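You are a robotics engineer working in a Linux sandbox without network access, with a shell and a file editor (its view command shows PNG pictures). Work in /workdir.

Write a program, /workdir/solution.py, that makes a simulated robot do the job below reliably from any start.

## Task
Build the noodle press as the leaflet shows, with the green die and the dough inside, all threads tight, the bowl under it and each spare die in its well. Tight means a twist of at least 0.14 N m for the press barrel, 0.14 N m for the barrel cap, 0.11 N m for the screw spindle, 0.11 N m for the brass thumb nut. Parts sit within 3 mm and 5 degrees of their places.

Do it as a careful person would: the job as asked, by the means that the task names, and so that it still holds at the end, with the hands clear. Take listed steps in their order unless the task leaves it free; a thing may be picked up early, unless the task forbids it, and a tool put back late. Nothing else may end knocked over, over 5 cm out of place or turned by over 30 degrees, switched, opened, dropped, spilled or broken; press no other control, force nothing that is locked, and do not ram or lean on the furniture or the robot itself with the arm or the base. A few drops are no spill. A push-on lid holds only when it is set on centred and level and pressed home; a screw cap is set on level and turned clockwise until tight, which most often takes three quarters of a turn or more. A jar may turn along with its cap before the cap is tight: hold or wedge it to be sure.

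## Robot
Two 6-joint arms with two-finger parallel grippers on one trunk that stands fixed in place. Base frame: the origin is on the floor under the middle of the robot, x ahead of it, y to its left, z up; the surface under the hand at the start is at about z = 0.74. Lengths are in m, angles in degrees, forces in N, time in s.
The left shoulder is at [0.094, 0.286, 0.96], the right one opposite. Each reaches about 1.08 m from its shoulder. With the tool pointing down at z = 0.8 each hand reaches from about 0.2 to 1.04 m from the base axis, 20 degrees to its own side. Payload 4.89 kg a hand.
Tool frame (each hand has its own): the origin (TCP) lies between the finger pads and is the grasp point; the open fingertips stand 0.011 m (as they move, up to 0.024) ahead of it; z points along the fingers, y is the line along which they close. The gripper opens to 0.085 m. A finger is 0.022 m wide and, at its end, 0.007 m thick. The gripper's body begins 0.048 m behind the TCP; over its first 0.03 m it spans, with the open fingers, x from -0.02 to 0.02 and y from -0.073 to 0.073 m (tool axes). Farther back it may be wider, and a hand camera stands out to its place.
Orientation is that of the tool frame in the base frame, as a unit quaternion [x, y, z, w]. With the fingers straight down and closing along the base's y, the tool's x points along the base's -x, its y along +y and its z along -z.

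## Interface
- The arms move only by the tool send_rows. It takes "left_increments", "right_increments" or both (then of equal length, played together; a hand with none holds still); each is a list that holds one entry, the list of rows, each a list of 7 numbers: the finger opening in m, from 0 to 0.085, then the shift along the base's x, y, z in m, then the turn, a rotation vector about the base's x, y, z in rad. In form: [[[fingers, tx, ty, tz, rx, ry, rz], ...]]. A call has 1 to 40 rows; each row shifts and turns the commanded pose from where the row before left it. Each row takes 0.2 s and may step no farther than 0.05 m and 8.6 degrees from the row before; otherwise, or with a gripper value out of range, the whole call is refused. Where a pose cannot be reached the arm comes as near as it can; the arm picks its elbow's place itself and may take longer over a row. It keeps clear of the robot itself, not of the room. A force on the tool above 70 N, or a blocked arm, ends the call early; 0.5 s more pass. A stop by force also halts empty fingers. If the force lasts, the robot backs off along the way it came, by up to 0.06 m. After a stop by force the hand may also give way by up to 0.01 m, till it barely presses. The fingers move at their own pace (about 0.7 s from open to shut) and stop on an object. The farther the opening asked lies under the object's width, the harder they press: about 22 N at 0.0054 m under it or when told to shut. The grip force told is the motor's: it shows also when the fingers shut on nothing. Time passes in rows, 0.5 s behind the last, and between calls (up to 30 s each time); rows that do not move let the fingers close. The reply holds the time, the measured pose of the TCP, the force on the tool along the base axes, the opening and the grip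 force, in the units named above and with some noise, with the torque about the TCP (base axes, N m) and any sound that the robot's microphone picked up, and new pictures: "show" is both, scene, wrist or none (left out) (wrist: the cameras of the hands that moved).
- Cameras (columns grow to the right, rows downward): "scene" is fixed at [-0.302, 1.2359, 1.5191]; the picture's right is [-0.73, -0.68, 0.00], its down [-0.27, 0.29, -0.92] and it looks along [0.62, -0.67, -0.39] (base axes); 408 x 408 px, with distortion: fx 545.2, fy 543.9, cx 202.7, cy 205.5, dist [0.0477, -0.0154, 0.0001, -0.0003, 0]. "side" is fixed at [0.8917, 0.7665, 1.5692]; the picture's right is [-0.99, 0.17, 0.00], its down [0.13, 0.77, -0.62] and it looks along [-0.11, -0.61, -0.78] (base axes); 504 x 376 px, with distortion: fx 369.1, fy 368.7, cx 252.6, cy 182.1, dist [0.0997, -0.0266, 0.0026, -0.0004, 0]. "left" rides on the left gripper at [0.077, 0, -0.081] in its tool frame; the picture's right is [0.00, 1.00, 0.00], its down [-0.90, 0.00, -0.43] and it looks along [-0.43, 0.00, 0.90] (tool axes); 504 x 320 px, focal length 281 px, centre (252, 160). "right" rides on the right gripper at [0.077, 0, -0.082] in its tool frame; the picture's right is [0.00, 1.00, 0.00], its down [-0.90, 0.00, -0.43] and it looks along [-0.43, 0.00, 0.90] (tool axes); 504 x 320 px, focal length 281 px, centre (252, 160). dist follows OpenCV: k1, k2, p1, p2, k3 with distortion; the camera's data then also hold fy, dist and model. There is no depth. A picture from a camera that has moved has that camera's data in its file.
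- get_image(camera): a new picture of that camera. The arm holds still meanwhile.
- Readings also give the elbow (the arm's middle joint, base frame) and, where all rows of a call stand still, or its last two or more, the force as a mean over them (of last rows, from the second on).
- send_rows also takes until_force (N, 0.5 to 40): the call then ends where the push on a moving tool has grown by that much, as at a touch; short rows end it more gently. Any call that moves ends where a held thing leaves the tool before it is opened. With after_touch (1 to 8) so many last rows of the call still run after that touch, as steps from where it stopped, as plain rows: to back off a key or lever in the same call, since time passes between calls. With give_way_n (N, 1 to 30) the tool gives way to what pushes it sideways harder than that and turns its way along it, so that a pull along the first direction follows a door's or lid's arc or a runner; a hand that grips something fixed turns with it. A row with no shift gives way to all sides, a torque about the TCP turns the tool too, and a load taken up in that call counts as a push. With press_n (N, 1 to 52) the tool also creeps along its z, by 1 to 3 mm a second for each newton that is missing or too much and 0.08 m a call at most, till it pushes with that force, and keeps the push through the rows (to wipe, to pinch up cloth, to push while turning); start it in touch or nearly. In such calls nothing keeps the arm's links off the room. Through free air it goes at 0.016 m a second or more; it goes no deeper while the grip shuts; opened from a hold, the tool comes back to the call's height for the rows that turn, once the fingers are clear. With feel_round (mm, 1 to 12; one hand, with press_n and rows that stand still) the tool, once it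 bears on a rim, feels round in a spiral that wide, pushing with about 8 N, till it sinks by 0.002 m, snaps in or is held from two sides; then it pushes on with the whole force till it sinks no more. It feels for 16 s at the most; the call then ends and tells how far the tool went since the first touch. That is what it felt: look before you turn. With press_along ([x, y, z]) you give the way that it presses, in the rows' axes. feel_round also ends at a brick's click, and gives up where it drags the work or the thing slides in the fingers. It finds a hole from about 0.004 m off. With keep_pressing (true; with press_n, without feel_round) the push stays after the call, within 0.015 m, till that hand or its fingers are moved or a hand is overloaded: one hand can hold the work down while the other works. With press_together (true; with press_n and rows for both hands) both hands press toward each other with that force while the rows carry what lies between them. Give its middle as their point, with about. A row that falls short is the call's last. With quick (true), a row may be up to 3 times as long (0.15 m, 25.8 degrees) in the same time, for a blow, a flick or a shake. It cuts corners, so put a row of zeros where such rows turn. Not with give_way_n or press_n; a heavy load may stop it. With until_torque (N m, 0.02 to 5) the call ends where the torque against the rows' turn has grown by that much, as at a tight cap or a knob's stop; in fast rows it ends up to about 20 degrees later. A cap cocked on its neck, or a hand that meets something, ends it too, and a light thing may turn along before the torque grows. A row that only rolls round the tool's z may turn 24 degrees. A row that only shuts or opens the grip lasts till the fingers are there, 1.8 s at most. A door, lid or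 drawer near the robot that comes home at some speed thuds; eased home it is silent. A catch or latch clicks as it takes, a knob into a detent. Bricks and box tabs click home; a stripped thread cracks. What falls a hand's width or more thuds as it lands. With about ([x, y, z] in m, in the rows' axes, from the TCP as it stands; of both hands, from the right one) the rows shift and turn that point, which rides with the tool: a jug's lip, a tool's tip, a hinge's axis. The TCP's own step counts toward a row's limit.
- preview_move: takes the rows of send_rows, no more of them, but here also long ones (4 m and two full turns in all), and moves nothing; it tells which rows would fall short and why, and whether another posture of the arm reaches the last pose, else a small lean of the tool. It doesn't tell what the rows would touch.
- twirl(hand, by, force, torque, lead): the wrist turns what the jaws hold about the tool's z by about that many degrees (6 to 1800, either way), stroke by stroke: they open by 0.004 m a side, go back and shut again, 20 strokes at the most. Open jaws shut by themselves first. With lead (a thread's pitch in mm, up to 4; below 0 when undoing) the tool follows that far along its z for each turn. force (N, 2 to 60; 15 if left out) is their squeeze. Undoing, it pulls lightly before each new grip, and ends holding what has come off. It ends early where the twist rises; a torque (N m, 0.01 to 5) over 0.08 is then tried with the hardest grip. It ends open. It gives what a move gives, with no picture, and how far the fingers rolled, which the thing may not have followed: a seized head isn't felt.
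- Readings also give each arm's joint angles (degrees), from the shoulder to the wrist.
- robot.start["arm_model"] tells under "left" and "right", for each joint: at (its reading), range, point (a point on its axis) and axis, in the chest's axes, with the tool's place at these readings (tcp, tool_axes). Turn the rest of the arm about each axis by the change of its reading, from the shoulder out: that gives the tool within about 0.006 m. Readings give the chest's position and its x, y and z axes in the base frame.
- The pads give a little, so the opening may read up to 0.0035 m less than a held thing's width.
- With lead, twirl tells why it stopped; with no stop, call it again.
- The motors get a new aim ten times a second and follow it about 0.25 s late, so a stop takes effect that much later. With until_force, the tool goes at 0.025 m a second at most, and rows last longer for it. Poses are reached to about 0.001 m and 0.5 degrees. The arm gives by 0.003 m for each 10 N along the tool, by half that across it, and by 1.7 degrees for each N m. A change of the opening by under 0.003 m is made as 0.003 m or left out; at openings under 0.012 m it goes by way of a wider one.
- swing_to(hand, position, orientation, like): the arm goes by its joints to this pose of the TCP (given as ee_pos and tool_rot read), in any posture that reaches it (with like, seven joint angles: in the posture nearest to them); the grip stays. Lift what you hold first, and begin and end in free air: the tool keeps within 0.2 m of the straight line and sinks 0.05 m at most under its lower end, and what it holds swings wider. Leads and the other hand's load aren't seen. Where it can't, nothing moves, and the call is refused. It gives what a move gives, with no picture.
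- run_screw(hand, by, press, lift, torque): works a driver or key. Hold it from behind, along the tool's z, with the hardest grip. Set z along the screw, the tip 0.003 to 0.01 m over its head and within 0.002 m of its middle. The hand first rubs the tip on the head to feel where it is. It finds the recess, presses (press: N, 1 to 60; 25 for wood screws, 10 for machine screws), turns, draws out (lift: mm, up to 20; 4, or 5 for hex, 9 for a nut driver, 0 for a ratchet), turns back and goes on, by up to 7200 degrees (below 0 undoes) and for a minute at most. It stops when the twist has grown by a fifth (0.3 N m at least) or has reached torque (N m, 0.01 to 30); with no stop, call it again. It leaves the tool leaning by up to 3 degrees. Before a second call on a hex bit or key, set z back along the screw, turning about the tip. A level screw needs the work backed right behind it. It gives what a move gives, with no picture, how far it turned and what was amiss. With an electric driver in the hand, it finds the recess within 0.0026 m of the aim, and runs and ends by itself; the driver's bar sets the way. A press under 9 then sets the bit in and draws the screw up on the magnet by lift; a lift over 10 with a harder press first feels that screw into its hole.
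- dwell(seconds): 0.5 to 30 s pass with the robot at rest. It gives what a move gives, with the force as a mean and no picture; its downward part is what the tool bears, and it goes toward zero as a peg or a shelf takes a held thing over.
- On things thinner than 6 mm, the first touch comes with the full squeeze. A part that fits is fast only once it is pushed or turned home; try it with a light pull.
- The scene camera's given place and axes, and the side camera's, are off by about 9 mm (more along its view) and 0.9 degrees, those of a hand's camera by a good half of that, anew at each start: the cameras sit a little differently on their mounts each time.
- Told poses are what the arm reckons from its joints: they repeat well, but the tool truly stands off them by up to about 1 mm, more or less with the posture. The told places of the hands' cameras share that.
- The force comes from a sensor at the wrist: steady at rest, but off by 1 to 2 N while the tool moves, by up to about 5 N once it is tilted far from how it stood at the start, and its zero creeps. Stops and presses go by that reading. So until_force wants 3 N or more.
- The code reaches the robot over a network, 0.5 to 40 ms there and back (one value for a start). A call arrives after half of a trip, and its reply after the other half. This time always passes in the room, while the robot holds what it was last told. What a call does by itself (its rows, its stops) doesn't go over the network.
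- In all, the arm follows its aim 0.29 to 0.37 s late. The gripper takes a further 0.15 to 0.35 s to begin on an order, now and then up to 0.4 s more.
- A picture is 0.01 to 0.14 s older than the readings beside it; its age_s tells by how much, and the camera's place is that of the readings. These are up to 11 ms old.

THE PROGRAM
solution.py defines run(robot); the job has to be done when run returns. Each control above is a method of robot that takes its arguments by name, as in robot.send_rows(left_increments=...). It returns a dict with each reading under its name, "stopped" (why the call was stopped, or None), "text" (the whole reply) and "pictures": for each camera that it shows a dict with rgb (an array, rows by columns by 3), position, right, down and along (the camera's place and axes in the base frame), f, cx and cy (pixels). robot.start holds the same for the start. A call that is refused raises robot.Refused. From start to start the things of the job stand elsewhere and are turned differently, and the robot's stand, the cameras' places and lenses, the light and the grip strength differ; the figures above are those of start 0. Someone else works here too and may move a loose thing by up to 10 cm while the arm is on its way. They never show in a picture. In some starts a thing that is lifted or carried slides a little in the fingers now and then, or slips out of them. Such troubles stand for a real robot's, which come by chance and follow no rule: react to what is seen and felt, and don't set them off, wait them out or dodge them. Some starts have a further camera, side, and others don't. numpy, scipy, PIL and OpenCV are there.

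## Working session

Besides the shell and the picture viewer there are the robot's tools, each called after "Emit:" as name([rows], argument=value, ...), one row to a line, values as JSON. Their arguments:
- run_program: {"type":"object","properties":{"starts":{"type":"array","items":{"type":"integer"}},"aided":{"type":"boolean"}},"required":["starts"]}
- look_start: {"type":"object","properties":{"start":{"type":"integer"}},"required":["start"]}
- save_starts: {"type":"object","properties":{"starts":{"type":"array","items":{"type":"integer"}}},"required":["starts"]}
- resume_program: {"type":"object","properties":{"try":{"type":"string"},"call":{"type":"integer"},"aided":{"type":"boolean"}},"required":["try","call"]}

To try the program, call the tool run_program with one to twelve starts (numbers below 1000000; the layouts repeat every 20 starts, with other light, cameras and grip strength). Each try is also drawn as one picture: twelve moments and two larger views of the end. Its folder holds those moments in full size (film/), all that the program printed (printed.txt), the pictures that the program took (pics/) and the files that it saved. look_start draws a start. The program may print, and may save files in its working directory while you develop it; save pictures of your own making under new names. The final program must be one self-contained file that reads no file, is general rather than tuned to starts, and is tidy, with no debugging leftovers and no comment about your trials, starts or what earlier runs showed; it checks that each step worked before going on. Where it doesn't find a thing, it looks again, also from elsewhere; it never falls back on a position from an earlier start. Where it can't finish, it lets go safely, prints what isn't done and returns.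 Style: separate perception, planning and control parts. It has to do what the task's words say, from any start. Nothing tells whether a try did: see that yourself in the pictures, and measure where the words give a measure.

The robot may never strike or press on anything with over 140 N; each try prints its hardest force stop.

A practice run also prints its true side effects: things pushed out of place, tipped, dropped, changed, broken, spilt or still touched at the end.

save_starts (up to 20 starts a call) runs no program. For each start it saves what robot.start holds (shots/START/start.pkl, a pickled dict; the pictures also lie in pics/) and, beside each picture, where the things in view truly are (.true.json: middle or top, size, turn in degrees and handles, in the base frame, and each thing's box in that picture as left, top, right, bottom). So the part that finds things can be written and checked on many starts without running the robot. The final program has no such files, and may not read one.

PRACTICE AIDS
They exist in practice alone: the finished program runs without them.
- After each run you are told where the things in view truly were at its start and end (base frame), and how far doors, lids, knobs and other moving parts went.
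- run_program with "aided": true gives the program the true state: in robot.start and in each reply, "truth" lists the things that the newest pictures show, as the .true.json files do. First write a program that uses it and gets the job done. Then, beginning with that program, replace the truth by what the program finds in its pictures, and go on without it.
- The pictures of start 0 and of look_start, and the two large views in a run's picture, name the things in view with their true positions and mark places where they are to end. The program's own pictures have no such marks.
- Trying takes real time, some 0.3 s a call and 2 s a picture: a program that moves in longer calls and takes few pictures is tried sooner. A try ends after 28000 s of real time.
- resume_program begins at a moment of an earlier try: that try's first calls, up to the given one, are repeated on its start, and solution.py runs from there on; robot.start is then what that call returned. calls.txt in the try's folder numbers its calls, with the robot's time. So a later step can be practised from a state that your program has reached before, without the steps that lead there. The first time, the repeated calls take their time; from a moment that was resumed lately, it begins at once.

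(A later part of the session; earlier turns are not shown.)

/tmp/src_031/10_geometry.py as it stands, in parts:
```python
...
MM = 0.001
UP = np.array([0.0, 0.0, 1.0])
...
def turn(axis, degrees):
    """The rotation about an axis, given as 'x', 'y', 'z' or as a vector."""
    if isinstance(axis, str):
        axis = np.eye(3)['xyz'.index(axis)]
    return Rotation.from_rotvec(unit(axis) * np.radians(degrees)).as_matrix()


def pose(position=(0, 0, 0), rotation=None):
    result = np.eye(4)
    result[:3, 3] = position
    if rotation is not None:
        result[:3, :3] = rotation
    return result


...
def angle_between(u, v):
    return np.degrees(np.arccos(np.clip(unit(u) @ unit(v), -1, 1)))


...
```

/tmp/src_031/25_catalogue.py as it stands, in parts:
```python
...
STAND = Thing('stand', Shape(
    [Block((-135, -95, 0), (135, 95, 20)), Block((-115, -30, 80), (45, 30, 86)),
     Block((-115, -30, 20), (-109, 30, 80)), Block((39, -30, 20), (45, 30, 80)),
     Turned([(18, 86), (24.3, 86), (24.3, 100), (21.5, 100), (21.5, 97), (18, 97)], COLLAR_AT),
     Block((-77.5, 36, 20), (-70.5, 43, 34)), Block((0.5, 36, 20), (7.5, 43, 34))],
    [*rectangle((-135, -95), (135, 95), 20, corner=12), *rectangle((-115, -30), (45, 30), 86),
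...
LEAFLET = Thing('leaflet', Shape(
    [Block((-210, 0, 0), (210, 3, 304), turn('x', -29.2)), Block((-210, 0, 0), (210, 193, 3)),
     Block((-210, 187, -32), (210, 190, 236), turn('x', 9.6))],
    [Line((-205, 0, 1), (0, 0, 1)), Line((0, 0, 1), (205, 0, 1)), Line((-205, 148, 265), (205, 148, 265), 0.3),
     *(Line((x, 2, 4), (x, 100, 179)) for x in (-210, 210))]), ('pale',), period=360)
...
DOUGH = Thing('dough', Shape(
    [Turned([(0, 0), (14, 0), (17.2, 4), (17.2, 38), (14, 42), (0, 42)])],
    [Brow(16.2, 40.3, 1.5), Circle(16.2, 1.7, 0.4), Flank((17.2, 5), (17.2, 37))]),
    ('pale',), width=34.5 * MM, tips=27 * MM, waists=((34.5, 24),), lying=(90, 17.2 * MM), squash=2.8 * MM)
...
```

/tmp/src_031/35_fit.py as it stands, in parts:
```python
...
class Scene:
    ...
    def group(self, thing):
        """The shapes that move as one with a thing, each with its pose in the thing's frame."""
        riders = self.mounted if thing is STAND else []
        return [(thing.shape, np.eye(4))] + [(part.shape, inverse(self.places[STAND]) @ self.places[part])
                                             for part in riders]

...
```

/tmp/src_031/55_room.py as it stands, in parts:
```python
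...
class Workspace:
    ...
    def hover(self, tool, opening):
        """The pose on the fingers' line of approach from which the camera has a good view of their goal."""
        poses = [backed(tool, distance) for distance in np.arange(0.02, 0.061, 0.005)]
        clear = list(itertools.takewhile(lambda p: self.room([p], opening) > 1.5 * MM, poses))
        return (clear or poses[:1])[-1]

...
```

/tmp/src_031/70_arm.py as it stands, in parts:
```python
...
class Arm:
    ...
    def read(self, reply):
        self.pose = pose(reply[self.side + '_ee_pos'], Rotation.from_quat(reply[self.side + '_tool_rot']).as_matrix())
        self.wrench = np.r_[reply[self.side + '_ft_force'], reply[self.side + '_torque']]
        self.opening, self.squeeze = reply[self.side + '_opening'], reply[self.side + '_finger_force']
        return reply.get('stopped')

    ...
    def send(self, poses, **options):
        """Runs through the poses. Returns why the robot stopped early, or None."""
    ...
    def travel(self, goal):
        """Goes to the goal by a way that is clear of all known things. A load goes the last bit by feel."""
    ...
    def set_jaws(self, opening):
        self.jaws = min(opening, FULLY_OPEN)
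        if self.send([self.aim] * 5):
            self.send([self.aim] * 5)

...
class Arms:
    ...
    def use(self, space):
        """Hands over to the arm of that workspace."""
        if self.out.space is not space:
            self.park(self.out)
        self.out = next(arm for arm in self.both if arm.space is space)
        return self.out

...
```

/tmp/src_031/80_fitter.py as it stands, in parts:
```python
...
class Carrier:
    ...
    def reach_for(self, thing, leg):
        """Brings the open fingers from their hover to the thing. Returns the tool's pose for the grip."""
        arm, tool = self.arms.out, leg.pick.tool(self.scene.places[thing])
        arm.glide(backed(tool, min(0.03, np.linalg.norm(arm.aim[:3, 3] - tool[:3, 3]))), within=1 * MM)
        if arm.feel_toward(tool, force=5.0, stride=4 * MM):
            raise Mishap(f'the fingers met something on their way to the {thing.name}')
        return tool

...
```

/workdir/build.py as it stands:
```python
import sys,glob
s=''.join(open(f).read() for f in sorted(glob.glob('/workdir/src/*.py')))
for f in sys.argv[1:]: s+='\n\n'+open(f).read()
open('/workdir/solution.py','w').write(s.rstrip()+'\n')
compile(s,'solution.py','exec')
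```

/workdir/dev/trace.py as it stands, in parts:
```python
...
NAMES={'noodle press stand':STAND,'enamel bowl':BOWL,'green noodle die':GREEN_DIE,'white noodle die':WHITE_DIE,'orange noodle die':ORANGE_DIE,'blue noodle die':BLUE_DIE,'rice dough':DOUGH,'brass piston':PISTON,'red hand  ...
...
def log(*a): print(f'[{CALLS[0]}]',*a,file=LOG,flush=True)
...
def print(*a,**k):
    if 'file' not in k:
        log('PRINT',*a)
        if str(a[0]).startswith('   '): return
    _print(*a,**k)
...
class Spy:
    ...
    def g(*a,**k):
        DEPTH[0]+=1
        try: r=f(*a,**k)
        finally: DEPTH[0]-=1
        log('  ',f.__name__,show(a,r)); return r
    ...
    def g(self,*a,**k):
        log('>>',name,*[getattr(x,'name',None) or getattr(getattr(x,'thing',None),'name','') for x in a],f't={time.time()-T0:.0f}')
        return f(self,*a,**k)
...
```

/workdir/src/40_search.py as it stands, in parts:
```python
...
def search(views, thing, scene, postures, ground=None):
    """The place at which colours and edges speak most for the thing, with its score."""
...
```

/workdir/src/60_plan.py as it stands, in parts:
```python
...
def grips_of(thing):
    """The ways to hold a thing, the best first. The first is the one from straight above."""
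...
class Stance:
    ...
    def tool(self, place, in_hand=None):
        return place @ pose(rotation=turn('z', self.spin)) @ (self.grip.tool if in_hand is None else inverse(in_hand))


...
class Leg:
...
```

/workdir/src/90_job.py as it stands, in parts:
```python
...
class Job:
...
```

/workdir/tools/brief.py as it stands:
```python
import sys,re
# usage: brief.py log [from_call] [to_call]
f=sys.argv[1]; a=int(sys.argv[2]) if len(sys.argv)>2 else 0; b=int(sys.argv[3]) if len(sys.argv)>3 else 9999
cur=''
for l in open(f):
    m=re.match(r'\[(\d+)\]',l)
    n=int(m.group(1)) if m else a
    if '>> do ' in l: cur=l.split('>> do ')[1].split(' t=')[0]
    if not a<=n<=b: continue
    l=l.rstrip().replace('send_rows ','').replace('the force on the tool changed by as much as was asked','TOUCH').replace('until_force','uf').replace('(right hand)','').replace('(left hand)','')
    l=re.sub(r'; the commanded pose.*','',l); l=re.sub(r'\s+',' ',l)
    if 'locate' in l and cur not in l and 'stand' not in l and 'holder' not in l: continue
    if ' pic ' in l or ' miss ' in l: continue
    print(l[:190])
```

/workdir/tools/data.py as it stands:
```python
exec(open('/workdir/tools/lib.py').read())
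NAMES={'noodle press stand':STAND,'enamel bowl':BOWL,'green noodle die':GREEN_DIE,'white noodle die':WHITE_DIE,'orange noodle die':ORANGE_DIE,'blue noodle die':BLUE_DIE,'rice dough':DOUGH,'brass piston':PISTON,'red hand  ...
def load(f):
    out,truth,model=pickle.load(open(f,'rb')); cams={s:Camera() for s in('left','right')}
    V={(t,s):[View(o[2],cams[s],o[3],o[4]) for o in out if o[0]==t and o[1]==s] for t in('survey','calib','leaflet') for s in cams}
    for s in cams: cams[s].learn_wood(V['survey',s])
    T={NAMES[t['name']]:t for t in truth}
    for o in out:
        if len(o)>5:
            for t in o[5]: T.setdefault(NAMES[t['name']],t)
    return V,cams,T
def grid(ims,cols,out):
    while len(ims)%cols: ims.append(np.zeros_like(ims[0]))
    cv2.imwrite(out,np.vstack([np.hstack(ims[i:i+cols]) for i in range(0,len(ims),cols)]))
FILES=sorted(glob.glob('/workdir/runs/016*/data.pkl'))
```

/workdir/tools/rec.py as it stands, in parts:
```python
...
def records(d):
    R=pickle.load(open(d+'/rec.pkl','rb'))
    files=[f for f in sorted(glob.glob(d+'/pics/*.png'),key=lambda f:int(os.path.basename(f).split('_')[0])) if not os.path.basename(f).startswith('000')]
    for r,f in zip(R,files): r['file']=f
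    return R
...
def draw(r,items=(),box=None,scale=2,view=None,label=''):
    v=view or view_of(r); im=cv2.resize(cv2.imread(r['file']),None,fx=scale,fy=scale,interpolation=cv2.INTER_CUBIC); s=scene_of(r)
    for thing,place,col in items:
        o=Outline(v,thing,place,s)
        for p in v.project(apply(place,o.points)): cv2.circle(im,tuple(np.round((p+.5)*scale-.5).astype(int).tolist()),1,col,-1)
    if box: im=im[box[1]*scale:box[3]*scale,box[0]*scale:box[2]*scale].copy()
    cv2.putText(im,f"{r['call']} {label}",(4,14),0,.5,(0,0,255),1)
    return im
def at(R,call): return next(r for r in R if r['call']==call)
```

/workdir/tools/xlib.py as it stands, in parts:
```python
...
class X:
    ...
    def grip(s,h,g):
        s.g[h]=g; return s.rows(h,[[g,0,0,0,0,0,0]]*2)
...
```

```bash
cd /workdir && sed -n 128,152p runs/032_start174/log.txt | cut -c1-190; echo; python3 tools/brief.py runs/032_start171/log.txt 215 282 | grep -v "^\[[0-9]*\] \(left\|right\) {} [0-9]* .* open [0-9.]* 0.[0-9]$" | cut -c1-170 | head -40
```

```text
[69]    miss [-0.2 -0.3  0.4] 0.2° n1
[70] pic left
[70]    locate dough sup 0.83 seen 1.00 moved [-1.  -0.2  0. ] 0.0° err[0.4 0.4 0.2] tilt 0/0
[70] >> take dough  t=170
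[71] send_rows left {} 5 [845.8 236.3  62.2] F [ 0.5 -1.  -1.6] open 46.2 0.0 
[71]    miss [ 0.7 -0.1 -0.2] 0.3° n1
[72] send_rows left {'until_force': 5.0} 10 [858.4 236.6  35.7] F [ 0.7 -0.4 -1.2] open 46.2 0.1 
[73] send_rows left {} 5 [858.3 236.6  36.2] F [ 0.5 -0.7 -1.6] open 35.4 0.1 
[74] send_rows left {} 5 [858.3 236.5  35.6] F [ 0.9 -0.7 -1.1] open 32.0 0.1 stopped in row 5 (left hand): the held thing left the tool; the commanded pose is now the measured one
[75] send_rows left {} 5 [858.4 236.5  35.8] F [ 1.  -0.5 -1.2] open 32.0 0.0 
[76] pic left
[77] send_rows left {'until_force': 7.0} 7 [858.3 236.4  55.8] F [ 0.5 -1.1 -2.1] open 32.0 0.0 
[77] >> hover_over  t=179
[78] send_rows left {} 26 [ 866.  -148.3   95.2] F [ 0.7 -0.8 -1.5] open 32.0 0.1 
[78]    miss [ 0.2  0.1 -0.3] 0.1° n1
[79] send_rows left {'until_force': 8.0} 2 [ 865.9 -148.5   68.3] F [ 1.3 -0.7 -1.6] open 32.0 0.1 
[80] send_rows left {} 2 [ 865.8 -148.5   68.6] F [ 1.2 -0.8 -1.7] open 32.0 0.1 
[80]    miss [-0.  -0.1  1. ] 0.1° n1
[81] pic left
[81]    locate stand sup 0.86 seen 0.12 moved [-0.  -0.2  0. ] 0.3° err[ 1.3  0.1 -0. ] tilt 0/0
[81]    imprint None L0 -0.05
[81] PRINT    trouble the dough left the fingers
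[81] >> recover  t=184
[82] pic left
[82]    imprint None L0 -0.05

[215] right {} 2 [ 763.1 -469.7 251.4] F [-0.8 1. -3.8] open 43.7 31.8
[217] right {} 12 [ 764. -199.1 252. ] F [ 0. 0.7 -3.8] open 43.7 31.8
[218] right {'uf': 8.0} 2 [ 763.3 -159.6 251.8] F [ 0.3 0.6 -3.5] open 43.7 31.6
[219] right {} 2 [ 763.3 -159.8 252. ] F [ 0.5 0.8 -3.7] open 43.7 32.1
[221] right {} 25 [ 886.4 -170.1 246.4] F [ 0.6 -0.4 -1.8] open 43.7 31.5
[222] right {'uf': 8.0} 2 [ 894.5 -170. 245.6] F [ 0.4 0. -1.8] open 43.7 32.1
[223] right {} 2 [ 894.5 -170. 245.6] F [ 0.9 -0.2 -1.8] open 43.7 31.6
[225] right {} 11 [ 890.3 -417.2 245.7] F [ 0.7 0.3 -2. ] open 43.7 31.7
[226] right {'uf': 8.0} 2 [ 888.6 -454.7 246.4] F [ 0.1 -0.3 -2.4] open 43.7 32.1
[227] right {} 2 [ 888.6 -454.7 246.5] F [-0.2 0.3 -2.5] open 43.7 31.8
[229] right {} 26 [ 381.6 -544.6 296.9] F [ 0.6 0.7 -3.6] open 43.7 32.2
[230] right {'uf': 8.0} 2 [ 350.1 -549.8 300.2] F [ 0.8 0.5 -3.1] open 43.7 31.8
[231] right {} 2 [ 350.1 -550. 300. ] F [ 0.8 0.6 -3.6] open 43.7 32.1
[243] search stand score 0.12 [ 695.7 -110.4 739.8] err[ 0.7 -1.4 -0.2] tilt 0/0
[257] right {} 19 [380.3 -71.4 255.6] F [-0.1 -0.2 -3.8] open 43.7 31.8
[258] right {'uf': 8.0} 2 [383.7 -29.7 251.7] F [ 0.1 -0.2 -3.9] open 43.7 31.8
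[259] right {} 2 [383.7 -29.6 251.8] F [ 0.3 -0.2 -3.7] open 43.7 31.9
[261] right {} 12 [ 383.4 -309.9 251.7] F [ 0. 0.7 -3.4] open 43.7 31.9
[262] right {'uf': 8.0} 2 [ 383.1 -349.9 252. ] F [-0.8 1.4 -3.7] open 43.7 32.1
[263] right {} 2 [ 383.1 -349.8 252. ] F [-0.3 1.4 -4. ] open 43.7 31.8
[265] right {} 10 [ 604.4 -350.5 251.9] F [ 0. 0.4 -3.8] open 43.7 31.8
[266] right {'uf': 8.0} 2 [ 643.7 -350. 251.5] F [ 0. 0.5 -3.7] open 43.7 32.0
[267] right {} 2 [ 643.5 -350.1 251.7] F [-0.4 0.3 -3.5] open 43.7 31.9
[269] right {} 12 [643.2 -78.7 252.1] F [-0.2 0.1 -3.5] open 43.7 31.7
[270] right {'uf': 8.0} 2 [643.9 -40. 251.5] F [ 0.2 0. -3.4] open 43.7 32.2
[271] right {} 2 [644. -40. 251.4] F [ 0.1 0.5 -3.6] open 43.7 31.6
[273] right {} 23 [769.8 -55.6 247. ] F [ 1. -0.2 -1.7] open 43.7 31.9
[274] right {'uf': 8.0} 2 [778.6 -57.2 245.7] F [ 0.8 -0.4 -1.3] open 43.7 31.9
[275] right {} 2 [778.5 -57.1 245.7] F [ 0.8 -0.4 -1.2] open 43.7 32.1
[277] right {} 11 [ 771.9 -302.9 246.6] F [ 0.5 0. -1.9] open 43.7 31.6
[278] right {'uf': 8.0} 2 [ 770.7 -341.4 245.9] F [ 0.5 -0.1 -2.5] open 43.7 32.0
[279] right {} 2 [ 770.7 -341.2 245.9] F [ 0.3 -0.6 -2.6] open 43.7 31.6
[280] search stand score 0.12 [ 695.7 -110.4 739.8] err[ 0.7 -1.4 -0.2] tilt 0/0
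[280] PRINT trouble the stand is nowhere to be seen
[280] >> recover t=656
[280] >> find stand t=656
[281] right {} 30 [728.6 -96.3 252.8] F [-0.5 0.5 -4.6] open 43.7 32.0
[282] right {'uf': 8.0} 2 [726.7 -84. 254.1] F [-0.6 0.7 -5. ] open 43.7 31.5
```

```bash
cd /workdir && grep -n "locate stand\|search stand\|>> " runs/032_start171/log.txt | awk -F'[][]' '$2>190 && $2<216' | cut -c1-150; cat > /tmp/g.py <<'E'
exec(open('/workdir/tools/rec.py').read())
ims=[]
R=records('/workdir/runs/032_start171')
for r in [r for r in R if 196<r['call']<214][-4:]: ims.append(draw(r,[(STAND,r['places']['stand'],(0,255,0))],scale=1))
R=records('/workdir/runs/032_start174')
for c in (70,76): ims.append(draw(at(R,c),scale=1))
print([(r['call'],r['truth']['dough']) for r in R if 'dough' in r['truth']][-1])
grid(ims,3,'/tmp/g.png')
E
python3 /tmp/g.py
```

```text
347:[192]    locate stand sup 0.57 seen 0.10 moved [-1.5  7.6  0. ] 0.1° err[-0.9  6.6 -0. ] tilt 0/0
352:[194]    locate stand sup 0.54 seen 0.08 moved [-0.5  8.9  0. ] 0.0° err[-1.4 15.5 -0. ] tilt 0/0
358:[196]    locate stand sup 0.19 seen 0.08 moved [-3.9 -6.1 -0. ] 1.2° err[-5.3  9.4 -0. ] tilt 0/0
361:[196] >> find stand t=433
368:[200]    search stand score 0.00 
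375:[204]    search stand score 0.00 
(272, {'name': 'rice dough', 'centre': [0.865, 0.236, 0.761], 'size': [0.035, 0.034, 0.042], 'yaw': -170.0, 'tilt': 0, 'foot_top_z': [0.74, 0.782]})
```

View /tmp/g.png

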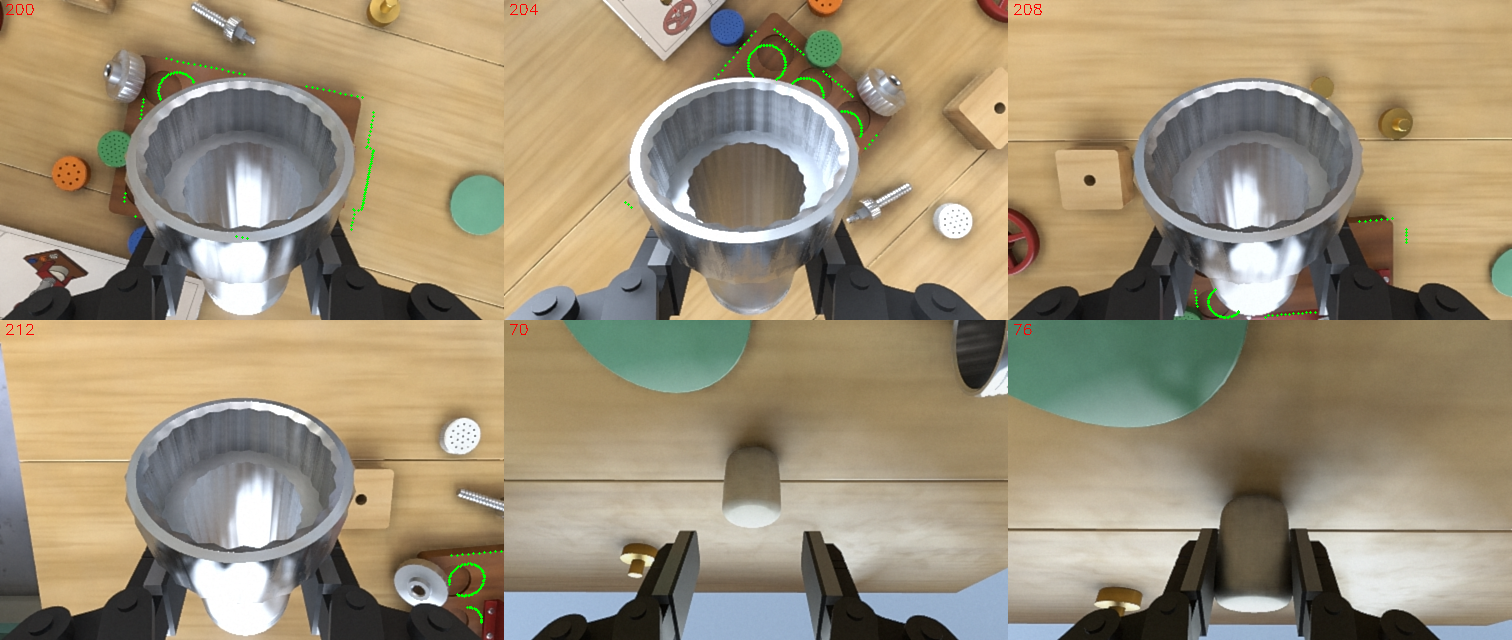

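```bash
cd /workdir && cat > /tmp/h.py <<'E'
import glob,re
for f in sorted(glob.glob('/workdir/runs/0[23]*/log.txt')):
    if int(f.split('/')[3][:3])<23: continue
    L=open(f).read().split('\n')
    for i,l in enumerate(L):
        if '>> take dough' in l:
            seq=[]
            for m in L[i+1:i+16]:
                g=re.search(r'\[\s*([-\d.]+)\s+([-\d.]+)\s+([-\d.]+)\s*\] F .* open ([\d.]+) ([\d.]+) (.*)',m)
                if g: seq.append((float(g.group(3)),g.group(4),g.group(5),'L' if 'left the' in g.group(6) else ''))
            bad=[m[m.index('PRINT')+6:] for m in L[i+1:i+40] if 'PRINT' in m and 'dough' in m and 'drop' not in m]
            print(f.split('/')[3][:3],f.split('/')[3][-3:],'z%.0f'%seq[1][0],' '.join(f'{a}/{b}{c}' for _,a,b,c in seq[2:8]),bad[:1] or '')
E
python3 /tmp/h.py
```

```text
023 130 z80 45.2/0.0 36.4/0.0 32.5/0.6 32.5/1.4 32.5/0.7 ['   confirm dough [-0.1 -0.2 -0.1] 0.86 0.48']
023 131 z80 45.6/0.0 35.6/0.1 38.9/1.4L 32.8/0.4 32.8/0.8 32.8/0.8 ['   confirm dough [-1.   0.5  2.6] 0.66 0.5']
023 132 z80 45.5/0.0 35.6/0.0 32.5/0.1L 32.5/0.4 32.5/0.4 32.5/0.1 ['dough: the dough left the fingers']
023 132 z254 45.2/0.0 53.3/0.1 53.3/0.1 53.3/0.0 
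023 133 z80 45.2/0.2 36.4/0.1 32.8/1.0 32.8/0.8 32.8/1.0 32.8/0.4 ['   confirm dough [-1.1 -0.9  3.1] 0.84 0.47']
023 134 z81 46.0/0.1 36.1/0.1 32.0/0.8 32.0/1.7 32.0/1.3 ['   confirm dough [-1.1 -0.9  2.6] 0.78 0.49']
023 135 z81 45.2/0.1 36.4/0.0 32.6/0.7 32.6/0.6 32.6/0.9 ['   confirm dough [ 1.  -0.  10.3] 0.45 0.48']
023 136 z81 45.6/0.1 35.7/0.1 32.8/0.9 32.8/0.7 32.8/1.0 ['   confirm dough [-0.2 -0.  -0.2] 0.83 0.48']
023 137 z66 46.4/0.0 36.4/0.0 32.8/0.4 32.8/1.2 32.4/0.1L ['dough: the dough left the fingers']
023 137 z95 46.4/0.1 46.4/0.1 36.4/0.1 32.8/1.2 32.8/1.0 
023 137 z80 46.4/0.0 35.6/0.2 32.8/1.2 32.8/1.1 32.8/1.0 ['   confirm dough [-1.1 -0.3  2.9] 0.84 0.5']
023 138 z81 45.2/0.1 36.4/0.1 32.8/1.2 32.8/0.6 32.8/0.4 ['   confirm dough [-0.2 -1.3 -0.3] 0.69 0.45']
023 139 z80 45.6/0.1 35.5/0.5 33.1/0.2 32.9/0.9 32.9/0.8 32.9/0.7 ['   confirm dough [-0.1  0.1  2.7] 0.86 0.48']
028 140 z50 34.8/0.0 31.5/0.0L 32.1/1.3 32.1/0.7 32.1/1.1 32.1/0.9 
028 141 z50 34.8/0.2 32.8/2.9L 32.0/1.8 32.0/1.2 32.0/0.8 32.0/1.0 
028 142 z41 34.7/0.2 32.5/0.8 32.5/1.6 32.5/0.5 32.5/1.0 32.5/0.9 
028 142 z50 35.3/0.1 31.1/1.7 31.1/1.3 31.1/1.3 31.1/1.4 31.1/2.0 
028 143 z50 35.2/0.0 32.0/1.0 32.0/1.4 32.0/1.5 32.0/0.5 32.0/1.5 
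028 144 z50 34.8/0.0 32.5/1.1 32.5/1.5 32.5/0.8 32.5/1.4 32.5/0.8 
028 145 z37 35.5/0.0 32.0/1.5 32.0/1.3 32.0/1.4 32.0/1.4 32.0/1.5 
028 145 z51 34.8/0.1 32.0/1.6L 32.0/1.9 32.0/1.6 32.0/1.6 32.0/1.0 
028 146 z81 45.6/0.0 34.7/0.7 32.4/1.7 32.4/1.1 32.4/1.7 32.4/1.2 
028 147 z36 34.9/0.1 31.7/2.0 31.7/1.9 31.7/2.2 31.7/1.6 31.7/1.4 
028 147 z50 35.5/0.1 32.0/1.4 32.0/1.7 32.0/1.9 32.0/1.7 32.0/1.5 
028 148 z50 35.0/0.3 31.5/1.7 31.5/2.3 31.5/1.5 31.5/2.0 31.5/1.7 
028 149 z50 35.1/0.0 32.1/1.3 32.1/1.6 32.1/1.9 32.1/1.6 32.1/1.5 
030 150 z50 35.3/0.1 31.2/1.3 31.2/1.7 31.2/1.8L 31.2/1.2 31.2/1.1 
030 151 z50 34.8/0.1 31.2/1.8 30.8/2.0 30.8/1.9 30.8/2.4 30.8/2.5 
030 152 z50 34.7/0.1 31.6/1.4 31.6/1.8 31.6/1.7 31.6/1.7 31.6/1.4 
030 153 z51 35.2/0.0 31.8/1.5 31.8/1.8 31.8/1.3 31.8/1.3 31.8/0.9 
030 154 z50 35.2/0.1 31.8/1.1 31.8/1.7 31.8/1.4 31.8/1.6 31.8/1.0 
030 155 z50 34.9/0.0 32.3/0.8 32.3/1.2 32.3/1.6 32.3/1.7 32.3/1.5 
030 156 z51 34.7/0.1 33.3/3.8L 32.5/1.1 32.5/0.8 32.5/1.1 32.5/1.0 
030 157 z37 35.7/0.1 32.1/1.5 32.1/1.0 32.1/1.4 32.1/1.6 32.1/0.9 
030 157 z51 34.8/0.0 31.5/1.8 31.5/1.4 31.5/1.3 31.5/2.1 31.5/1.9 
030 158 z51 34.8/0.0 32.8/0.4L 32.8/0.4 32.8/0.9 32.8/1.1 32.8/0.6 
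030 159 z50 34.7/0.1 31.9/1.7 31.9/1.5 31.9/1.0 31.9/1.4 31.9/0.6 
030 161 z50 34.8/0.0 31.9/1.2 31.9/0.7 31.9/1.6 31.9/1.2 31.9/1.8 
031 150 z51 35.0/0.1 40.3/1.3L 32.3/1.3 32.3/1.2 32.3/1.6 32.3/0.5 
031 151 z51 35.2/0.0 31.5/1.7 31.5/2.0 31.5/1.0 31.5/1.2 31.5/1.6 
031 152 z51 34.7/0.0 31.6/1.9 31.6/1.6 31.6/1.8 31.6/1.0 31.6/1.7 
031 153 z51 35.2/0.0 31.8/1.4 31.8/1.6 31.8/1.0 31.8/1.2 31.8/1.3 
031 157 z37 35.1/0.1 31.5/1.5 31.5/1.9 31.5/2.2 31.5/1.9 31.5/1.1 
031 157 z80 46.5/0.1 35.7/0.1 32.4/1.5 32.1/1.5 31.5/0.0L ['Trouble: the dough left the fingers']
031 157 z51 35.7/0.1 32.1/1.5 32.1/1.0 32.1/0.8 32.1/1.7 32.1/1.2 
031 158 z50 35.2/0.2 32.0/1.7 32.0/1.6 32.0/1.1 32.0/1.3 32.0/1.7 
031 159 z50 34.7/0.1 31.9/1.4 31.9/0.8 31.9/2.1 31.9/1.2 31.9/1.6 
031 160 z51 35.5/0.1 32.0/1.4 32.0/1.1 32.0/1.1 32.0/1.6 32.0/1.7 
031 161 z51 34.8/0.0 31.9/1.3 31.9/1.1 31.9/0.9 31.9/1.1 31.9/0.9 
031 162 z36 34.8/0.3 32.5/1.0 32.5/0.8 32.5/0.6 32.5/1.2 32.5/0.7 
031 162 z50 35.2/0.0 31.6/0.0L 32.0/0.8 32.0/0.5 32.0/0.9 32.0/0.4 
031 163 z50 34.8/0.1 30.9/2.3 30.9/1.8 30.9/1.4 30.9/1.6 30.9/2.1 
031 164 z51 35.7/0.0 31.9/0.8 31.9/1.1 31.9/1.4 31.9/0.7 31.9/0.8 
032 170 z50 34.8/0.0 32.4/0.6 32.4/0.8 32.4/1.2L 32.4/0.8 32.4/0.6 ['   trouble the dough slid in the fingers']
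032 171 z50 35.1/0.1 32.0/1.8 32.0/1.4 32.0/0.9 32.0/1.3 32.0/1.6 
032 172 z50 35.1/0.0 32.1/1.1 32.1/2.0 32.1/1.5 32.1/1.5 32.1/1.7 
032 173 z51 35.2/0.1 41.6/0.1L 32.0/1.4 32.0/1.0 32.0/0.9 32.0/1.1 
032 174 z36 35.4/0.1 32.0/0.1L 32.0/0.0 32.0/0.0 32.0/0.1 32.0/0.1 ['   trouble the dough left the fingers']
032 175 z37 34.8/0.1 31.5/0.0L 32.1/0.6 32.1/0.5 32.1/0.4 32.1/1.0 ["[('wheel', 18, 20), ('white die', 37, 16), ('spindle', 82, 13), ('cap', 30, 26), ('orange die', 180, 6), ('piston', 125, 14), ('thumb nut', 90, 25), ('green die', 180, 6), ('blue die', 35, 16), ('barrel', 75, 41), ('dough', 90, 17)]"]
```

```bash
cd /workdir && cat > dev/e16.py <<'E'

# dev: closing schemes on the dough (aided)
SCHEMES={'A':[35.0,31.7],'B':[35.8,32.5],'C':[36.6,33.3],'D':[36.6,33.3,30.0],'E':[37.3,34.0,30.7],'F':[37.8,34.5,31.2]}
def experiment(robot):
    job=Job(robot); sc,fi=job.scene,job.fitter
    for t in robot.start['truth']:
        th=NAMES[t['name']]; c=np.array(t['centre']); R=turn('z',t['yaw'])@turn('y',t['tilt'])
        if th is LEAFLET: sc.places[th]=pose([*c[:2],.74],turn('z',t['yaw']))@pose([0,-.0965,0])
        else: sc.places[th]=pose(c-R[:,2]*th.height/2,R)
    waist=int(sc.places[STAND][0,3]*1e3)%2
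    picks=list(fi.planner.picks(DOUGH,sc.places[DOUGH],grips_of(DOUGH)[1:] if waist else grips_of(DOUGH)))
    pick=min(picks,key=lambda p:p.cost+p.grip.cost); job.arms.use(job.arms.both[0].space); arm=job.arms.use(pick.space); arm.jaws=pick.grip.ajar
    arm.travel(arm.space.hover(pick.tool(sc.places[DOUGH]),arm.jaws)); fi.reach_for(DOUGH,Leg(pick,None))
    out=[]; dead=0
    for k in range(20):
        for name in 'CBFEDA':
            row=[]
            for o in SCHEMES[name]:
                arm.jaws=o*MM; st=arm.send([arm.aim]*5); row.append((arm.opening*1e3,arm.squeeze,bool(st)))
                if st: arm.send([arm.aim]*5)
            f=[]
            for _ in range(3): arm.send([arm.aim]); f.append(arm.squeeze)
            out.append((name,row,arm.opening*1e3,float(np.mean(f)))); arm.set_jaws(0.044)
            if name=='A' and np.mean(f)<0.2: dead=1
        if dead: break
    pickle.dump(out,open('dough.pkl','wb')); print('lean %.0f'%angle_between(pick.grip.tool[:3,2],-UP),len(out),'dead' if dead else '')
E
python3 build.py dev/trace.py dev/restore.py dev/e16.py
```

```text
(no output)
```

Emit:
run_program(starts=[170,171,172,173,174,175], aided=true)

```text
start 170: the program ran to its end; ended at 1127 s after 789 calls; force stops 0; side effects: none; picture: runs/033_start170/film.png
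truly, at the start (base frame, m): noodle press stand middle [0.694, 0.009, 0.79], turned -98.0 degrees; enamel bowl middle [0.448, 0.287, 0.762], turned 17.0 degrees; green noodle die middle [0.336, -0.277, 0.746], turned -178.0 degrees; white noodle die middle [0.538, -0.059, 0.746], turned -110.0 degrees; orange noodle die middle [0.678, -0.322, 0.746], turned 68.0 degrees; blue noodle die middle [0.405, -0.068, 0.746], turned 162.0 degrees; rice dough middle [0.64, 0.426, 0.761], turned -7.0 degrees; brass piston middle [0.508, 0.132, 0.754], turned 145.0 degrees; red hand wheel middle [0.531, -0.412, 0.746], turned 104.0 degrees; press barrel middle [0.613, 0.25, 0.767], turned 17.0 degrees; barrel cap middle [0.728, 0.215, 0.754], turned -61.0 degrees; screw spindle middle [0.532, 0.004, 0.752], turned 157.0 degrees; brass thumb nut middle [0.409, 0.071, 0.749], turned -80.0 degrees; spindle holder middle [0.535, -0.19, 0.755], turned -90.0 degrees; green saucer middle [0.67, 0.35, 0.743], turned -90.0 degrees; leaflet middle [0.944, -0.24, 0.873], turned -87.0 degrees
truly, at the end (base frame, m): noodle press stand middle [0.694, 0.009, 0.79], turned -98.0 degrees; enamel bowl middle [0.448, 0.287, 0.762], turned 17.0 degrees; green noodle die middle [0.336, -0.277, 0.746], turned -178.0 degrees; white noodle die middle [0.538, -0.059, 0.746], turned -110.0 degrees; orange noodle die middle [0.678, -0.322, 0.746], turned 68.0 degrees; blue noodle die middle [0.405, -0.068, 0.746], turned 162.0 degrees; rice dough middle [0.638, 0.426, 0.761], turned -18.0 degrees; brass piston middle [0.508, 0.132, 0.754], turned 145.0 degrees; red hand wheel middle [0.531, -0.412, 0.746], turned 104.0 degrees; press barrel middle [0.613, 0.25, 0.767], turned 17.0 degrees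; barrel cap middle [0.728, 0.215, 0.754], turned -61.0 degrees; screw spindle middle [0.532, 0.004, 0.752], turned 157.0 degrees; brass thumb nut middle [0.409, 0.071, 0.749], turned -80.0 degrees; green saucer middle [0.67, 0.35, 0.743], turned -90.0 degrees
lean 0 120 
calls 789 s 814

start 171: the program ran to its end; ended at 129 s after 84 calls; force stops 0; side effects: np dough broken; picture: runs/033_start171/film.png
truly, at the start (base frame, m): noodle press stand middle [0.695, -0.109, 0.79], turned -85.0 degrees; enamel bowl middle [0.473, 0.265, 0.762], turned 155.0 degrees; green noodle die middle [0.478, -0.471, 0.746], turned 135.0 degrees; white noodle die middle [0.464, -0.218, 0.746], turned -58.0 degrees; orange noodle die middle [0.773, -0.296, 0.746], turned -108.0 degrees; blue noodle die middle [0.672, -0.336, 0.746], turned 110.0 degrees; rice dough middle [0.597, 0.249, 0.761], turned -99.0 degrees; brass piston middle [0.544, -0.014, 0.754], turned 66.0 degrees; red hand wheel middle [0.622, -0.477, 0.746], turned -163.0 degrees; press barrel middle [0.846, 0.167, 0.767], turned 100.0 degrees; barrel cap middle [0.484, 0.084, 0.754], turned 72.0 degrees; screw spindle middle [0.546, -0.167, 0.752], turned -46.0 degrees; brass thumb nut middle [0.433, -0.075, 0.749], turned -84.0 degrees; spindle holder middle [0.535, -0.34, 0.755], turned -90.0 degrees; green saucer middle [0.67, 0.2, 0.743], turned -90.0 degrees
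truly, at the end (base frame, m): noodle press stand middle [0.695, -0.109, 0.79], turned -85.0 degrees; enamel bowl middle [0.473, 0.265, 0.762], turned 155.0 degrees; green noodle die middle [0.478, -0.471, 0.746], turned 135.0 degrees; white noodle die middle [0.464, -0.218, 0.746], turned -58.0 degrees; orange noodle die middle [0.773, -0.296, 0.746], turned -108.0 degrees; blue noodle die middle [0.672, -0.336, 0.746], turned 110.0 degrees; rice dough middle [0.598, 0.25, 0.761], turned -98.0 degrees; brass piston middle [0.544, -0.014, 0.754], turned 66.0 degrees; red hand wheel middle [0.622, -0.477, 0.746], turned -163.0 degrees; press barrel middle [0.846, 0.167, 0.767], turned 100.0 degrees; barrel cap middle [0.484, 0.084, 0.754], turned 72.0 degrees; screw spindle middle [0.546, -0.167, 0.752], turned -46.0 degrees; brass thumb nut middle [0.433, -0.075, 0.749], turned -84.0 degrees; green saucer middle [0.67, 0.2, 0.743], turned -90.0 degrees; spindle holder middle [0.535, -0.34, 0.755], turned -90.0 degrees
lean 15 12 dead
calls 84 s 92

start 172: the program ran to its end; ended at 183 s after 124 calls; force stops 0; side effects: np dough broken; picture: runs/033_start172/film.png
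truly, at the start (base frame, m): noodle press stand middle [0.719, -0.091, 0.79], turned -86.0 degrees; enamel bowl middle [0.469, -0.015, 0.762], turned -14.0 degrees; green noodle die middle [0.473, -0.126, 0.746], turned -25.0 degrees; white noodle die middle [0.793, -0.47, 0.746], turned -147.0 degrees; orange noodle die middle [0.766, -0.279, 0.746], turned 135.0 degrees; blue noodle die middle [0.56, -0.392, 0.746], turned 155.0 degrees; rice dough middle [0.615, 0.325, 0.761], turned -109.0 degrees; brass piston middle [0.605, 0.135, 0.754], turned -3.0 degrees; red hand wheel middle [0.43, -0.389, 0.746], turned 134.0 degrees; press barrel middle [0.894, 0.124, 0.767], turned -129.0 degrees; barrel cap middle [0.491, 0.166, 0.754], turned -28.0 degrees; screw spindle middle [0.414, -0.242, 0.752], turned -161.0 degrees; brass thumb nut middle [0.698, 0.114, 0.749], turned 45.0 degrees; spindle holder middle [0.585, -0.29, 0.755], turned -90.0 degrees; green saucer middle [0.72, 0.25, 0.743], turned -90.0 degrees; leaflet middle [0.996, -0.201, 0.873], turned -84.0 degrees
truly, at the end (base frame, m): noodle press stand middle [0.719, -0.091, 0.79], turned -86.0 degrees; enamel bowl middle [0.469, -0.015, 0.762], turned -14.0 degrees; green noodle die middle [0.473, -0.126, 0.746], turned -25.0 degrees; white noodle die middle [0.793, -0.47, 0.746], turned -147.0 degrees; orange noodle die middle [0.766, -0.279, 0.746], turned 135.0 degrees; blue noodle die middle [0.56, -0.392, 0.746], turned 155.0 degrees; rice dough middle [0.616, 0.325, 0.761], turned -110.0 degrees; brass piston middle [0.605, 0.135, 0.754], turned -3.0 degrees; red hand wheel middle [0.43, -0.389, 0.746], turned 134.0 degrees; press barrel middle [0.894, 0.124, 0.767], turned -129.0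 degrees; barrel cap middle [0.491, 0.166, 0.754], turned -28.0 degrees; screw spindle middle [0.414, -0.242, 0.752], turned -161.0 degrees; brass thumb nut middle [0.698, 0.114, 0.749], turned 45.0 degrees; green saucer middle [0.72, 0.25, 0.743], turned -90.0 degrees
lean 15 18 dead
calls 124 s 123

start 173: the program ran to its end; ended at 71 s after 43 calls; force stops 0; side effects: none; picture: runs/033_start173/film.png
truly, at the start (base frame, m): noodle press stand middle [0.701, -0.045, 0.79], turned -88.0 degrees; enamel bowl middle [0.401, 0.165, 0.762], turned -25.0 degrees; green noodle die middle [0.829, -0.311, 0.746], turned -166.0 degrees; white noodle die middle [0.818, -0.241, 0.746], turned 65.0 degrees; orange noodle die middle [0.853, 0.001, 0.746], turned 168.0 degrees; blue noodle die middle [0.421, -0.12, 0.746], turned 135.0 degrees; rice dough middle [0.914, 0.202, 0.761], turned 99.0 degrees; brass piston middle [0.821, 0.138, 0.754], turned -107.0 degrees; red hand wheel middle [0.583, -0.484, 0.746], turned -32.0 degrees; press barrel middle [0.94, 0.086, 0.767], turned 161.0 degrees; barrel cap middle [0.547, -0.038, 0.754], turned 26.0 degrees; screw spindle middle [0.523, -0.143, 0.752], turned 80.0 degrees; brass thumb nut middle [0.735, -0.342, 0.749], turned -49.0 degrees; spindle holder middle [0.585, -0.29, 0.755], turned -90.0 degrees; green saucer middle [0.72, 0.25, 0.743], turned -90.0 degrees; leaflet middle [0.98, -0.3, 0.873], turned -89.0 degrees
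truly, at the end (base frame, m): noodle press stand middle [0.701, -0.045, 0.79], turned -88.0 degrees; enamel bowl middle [0.401, 0.165, 0.762], turned -25.0 degrees; green noodle die middle [0.829, -0.311, 0.746], turned -166.0 degrees; white noodle die middle [0.818, -0.241, 0.746], turned 65.0 degrees; orange noodle die middle [0.853, 0.001, 0.746], turned 168.0 degrees; blue noodle die middle [0.421, -0.12, 0.746], turned 135.0 degrees; rice dough middle [1.013, 0.183, 0.761], turned 103.0 degrees; brass piston middle [0.821, 0.138, 0.754], turned -107.0 degrees; red hand wheel middle [0.583, -0.484, 0.746], turned -32.0 degrees; press barrel middle [0.94, 0.086, 0.767], turned 161.0 degrees; barrel cap middle [0.547, -0.038, 0.754], turned 26.0 degrees; screw spindle middle [0.523, -0.143, 0.752], turned 80.0 degrees; brass thumb nut middle [0.735, -0.342, 0.749], turned -49.0 degrees; green saucer middle [0.72, 0.25, 0.743], turned -90.0 degrees
lean 15 6 dead
calls 43 s 39

start 174: the program ran to its end; ended at 1100 s after 785 calls; force stops 0; side effects: none; picture: runs/033_start174/film.png
truly, at the start (base frame, m): noodle press stand middle [0.77, -0.12, 0.79], turned -90.0 degrees; enamel bowl middle [0.506, 0.086, 0.762], turned -66.0 degrees; green noodle die middle [0.508, -0.348, 0.746], turned -104.0 degrees; white noodle die middle [0.736, -0.355, 0.746], turned 104.0 degrees; orange noodle die middle [0.806, -0.338, 0.746], turned 36.0 degrees; blue noodle die middle [0.554, -0.217, 0.746], turned -126.0 degrees; rice dough middle [0.865, 0.236, 0.761], turned -170.0 degrees; brass piston middle [1.011, 0.115, 0.754], turned -61.0 degrees; red hand wheel middle [0.675, -0.504, 0.746], turned -175.0 degrees; press barrel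 middle [0.758, 0.359, 0.767], turned -74.0 degrees; barrel cap middle [0.733, 0.082, 0.754], turned -30.0 degrees; screw spindle middle [0.572, -0.138, 0.752], turned -73.0 degrees; brass thumb nut middle [0.629, -0.228, 0.749], turned -17.0 degrees; spindle holder middle [0.635, -0.34, 0.755], turned -90.0 degrees; green saucer middle [0.77, 0.2, 0.743], turned -90.0 degrees; leaflet middle [1.019, -0.355, 0.873], turned -96.0 degrees
truly, at the end (base frame, m): noodle press stand middle [0.77, -0.12, 0.79], turned -90.0 degrees; enamel bowl middle [0.506, 0.086, 0.762], turned -66.0 degrees; green noodle die middle [0.508, -0.348, 0.746], turned -104.0 degrees; white noodle die middle [0.736, -0.355, 0.746], turned 104.0 degrees; orange noodle die middle [0.806, -0.338, 0.746], turned 36.0 degrees; blue noodle die middle [0.554, -0.217, 0.746], turned -126.0 degrees; rice dough middle [0.863, 0.236, 0.761], turned -166.0 degrees; brass piston middle [1.011, 0.115, 0.754], turned -61.0 degrees; red hand wheel middle [0.675, -0.504, 0.746], turned -175.0 degrees; press barrel middle [0.758, 0.359, 0.767], turned -74.0 degrees; barrel cap middle [0.733, 0.082, 0.754], turned -30.0 degrees; screw spindle middle [0.572, -0.138, 0.752], turned -73.0 degrees; brass thumb nut middle [0.629, -0.228, 0.749], turned -17.0 degrees; green saucer middle [0.77, 0.2, 0.743], turned -90.0 degrees
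lean 0 120 
calls 785 s 733

start 175: the program ran to its end; ended at 126 s after 85 calls; force stops 0; side effects: np dough broken; picture: runs/033_start175/film.png
truly, at the start (base frame, m): noodle press stand middle [0.81, 0.012, 0.79], turned 90.0 degrees; enamel bowl middle [0.664, 0.235, 0.762], turned -93.0 degrees; green noodle die middle [0.822, -0.376, 0.746], turned 149.0 degrees; white noodle die middle [0.503, 0.008, 0.746], turned 170.0 degrees; orange noodle die middle [0.767, -0.249, 0.746], turned 82.0 degrees; blue noodle die middle [0.6, -0.145, 0.746], turned 164.0 degrees; rice dough middle [0.704, 0.381, 0.761], turned 151.0 degrees; brass piston middle [0.633, 0.042, 0.754], turned 74.0 degrees; red hand wheel middle [0.609, -0.448, 0.746], turned 151.0 degrees; press barrel middle [0.884, 0.202, 0.767], turned -160.0 degrees; barrel cap middle [0.547, 0.205, 0.754], turned 156.0 degrees; screw spindle middle [0.677, -0.052, 0.752], turned -6.0 degrees; brass thumb nut middle [0.565, 0.002, 0.749], turned -50.0 degrees; spindle holder middle [0.635, -0.24, 0.755], turned -90.0 degrees; green saucer middle [0.77, 0.3, 0.743], turned -90.0 degrees
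truly, at the end (base frame, m): noodle press stand middle [0.81, 0.012, 0.79], turned 90.0 degrees; enamel bowl middle [0.664, 0.235, 0.762], turned -93.0 degrees; green noodle die middle [0.822, -0.376, 0.746], turned 149.0 degrees; white noodle die middle [0.503, 0.008, 0.746], turned 170.0 degrees; orange noodle die middle [0.767, -0.249, 0.746], turned 82.0 degrees; blue noodle die middle [0.6, -0.145, 0.746], turned 164.0 degrees; rice dough middle [0.704, 0.381, 0.761], turned 150.0 degrees; brass piston middle [0.633, 0.042, 0.754], turned 74.0 degrees; red hand wheel middle [0.609, -0.448, 0.746], turned 151.0 degrees; press barrel middle [0.884, 0.202, 0.767], turned -160.0 degrees; barrel cap middle [0.547, 0.205, 0.754], turned 156.0 degrees; screw spindle middle [0.677, -0.052, 0.752], turned -6.0 degrees; brass thumb nut middle [0.565, 0.002, 0.749], turned -50.0 degrees; green saucer middle [0.77, 0.3, 0.743], turned -90.0 degrees
lean 0 12 dead
calls 85 s 85
```

```bash
cd /workdir && cat > /tmp/h.py <<'E'
import glob,pickle,numpy as np,collections,sys
S=collections.defaultdict(list)
for f in sorted(glob.glob(f'/workdir/runs/{sys.argv[1]}*/dough.pkl')):
    out=pickle.load(open(f,'rb'))
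    if len(out)<60: print(f[-16:-10],' | '.join(n+' '+' '.join(f"{o:.1f}/{q:.1f}{'L'*s}" for o,q,s in row[1:])+f' ={ff:.1f}' for n,row,op,ff in out))
    else:
        for n,row,op,ff in out: S[n].append((op,ff,any(s for _,_,s in row)))
for n,v in S.items():
    a=np.array(v,float); print(n,len(a),'open',np.percentile(a[:,0],[0,10,50,90,100]).round(1),'force',np.percentile(a[:,1],[0,10,50,90,100]).round(2),'L',a[:,2].mean().round(2))
E
python3 /tmp/h.py 033
```

```text
art171 C 33.5/0.6 =0.7 | B 32.8/1.4 =0.9 | F 34.7/0.3 31.6/1.3 =1.4 | E 34.7/0.6 31.6/2.0 =2.1 | D 33.5/0.8 30.8/3.2 =2.5 | A 32.0/0.9 =1.1 | C 32.0/1.7 =1.5 | B 36.7/1.8L =2.1 | F 34.3/0.6 32.0/1.4 =1.5 | E 33.9/0.3 31.2/2.7 =2.5 | D 32.0/1.2 30.4/0.3L =0.7 | A 32.0/0.1 =0.0
art172 C 33.6/0.6 =0.7 | B 32.7/0.8 =0.6 | F 34.8/0.3 31.5/2.1 =2.1 | E 34.5/0.3 30.9/3.2 =2.8 | D 33.6/0.4 30.9/2.8 =2.8 | A 32.1/1.5 =1.7 | C 32.1/1.8 =1.4 | B 32.7/0.0L =0.6 | F 34.8/0.1 31.2/0.8 =0.6 | E 34.5/0.0 30.0/2.2 =1.7 | D 33.3/0.3 30.9/1.9 =1.3 | A 31.5/0.5 =0.8 | C 33.6/0.0 =0.1 | B 32.7/0.7 =0.6 | F 34.8/0.0 31.2/1.4 =1.3 | E 33.9/0.0 31.2/0.1L =0.4 | D 33.3/0.1 36.9/1.7L =0.9 | A 32.4/0.1 =0.0
art173 C 33.2/0.1 =0.1 | B 32.4/0.1 =0.1 | F 34.4/0.0 31.2/0.0 =0.2 | E 34.4/0.1 30.4/0.0 =0.1 | D 33.2/0.0 30.4/0.1 =0.1 | A 32.4/0.0 =0.0
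art175 C 33.6/0.4 =0.7 | B 32.1/1.2 =1.3 | F 34.8/0.2 31.5/1.9 =1.8 | E 34.8/0.3 31.2/0.1L =0.5 | D 33.6/0.0 29.7/1.5 =1.7 | A 31.5/0.2 =0.6 | C 33.6/0.1 =0.0 | B 32.4/0.1 =0.1 | F 34.5/0.0 31.5/0.1L =0.7 | E 33.9/0.0 30.9/0.0L =0.6 | D 33.6/0.1 30.0/0.8 =1.1 | A 32.1/0.0 =0.0
C 40 open [32.  33.2 33.3 33.6 33.7] force [0.   0.03 0.2  0.9  1.63] L 0.0
B 40 open [32.  32.3 32.6 33.2 33.2] force [0.03 0.1  0.63 1.07 1.53] L 0.0
F 40 open [29.9 30.9 31.6 32.  32. ] force [0.33 0.46 1.17 1.9  2.93] L 0.1
E 40 open [29.6 30.8 31.2 31.6 32. ] force [0.63 0.8  1.27 1.94 3.1 ] L 0.0
D 40 open [29.6 29.9 30.4 31.2 31.2] force [0.8  1.16 1.63 2.57 3.97] L 0.0
A 40 open [31.6 32.  32.3 32.4 32.8] force [0.27 0.36 0.77 1.43 1.97] L 0.05
```

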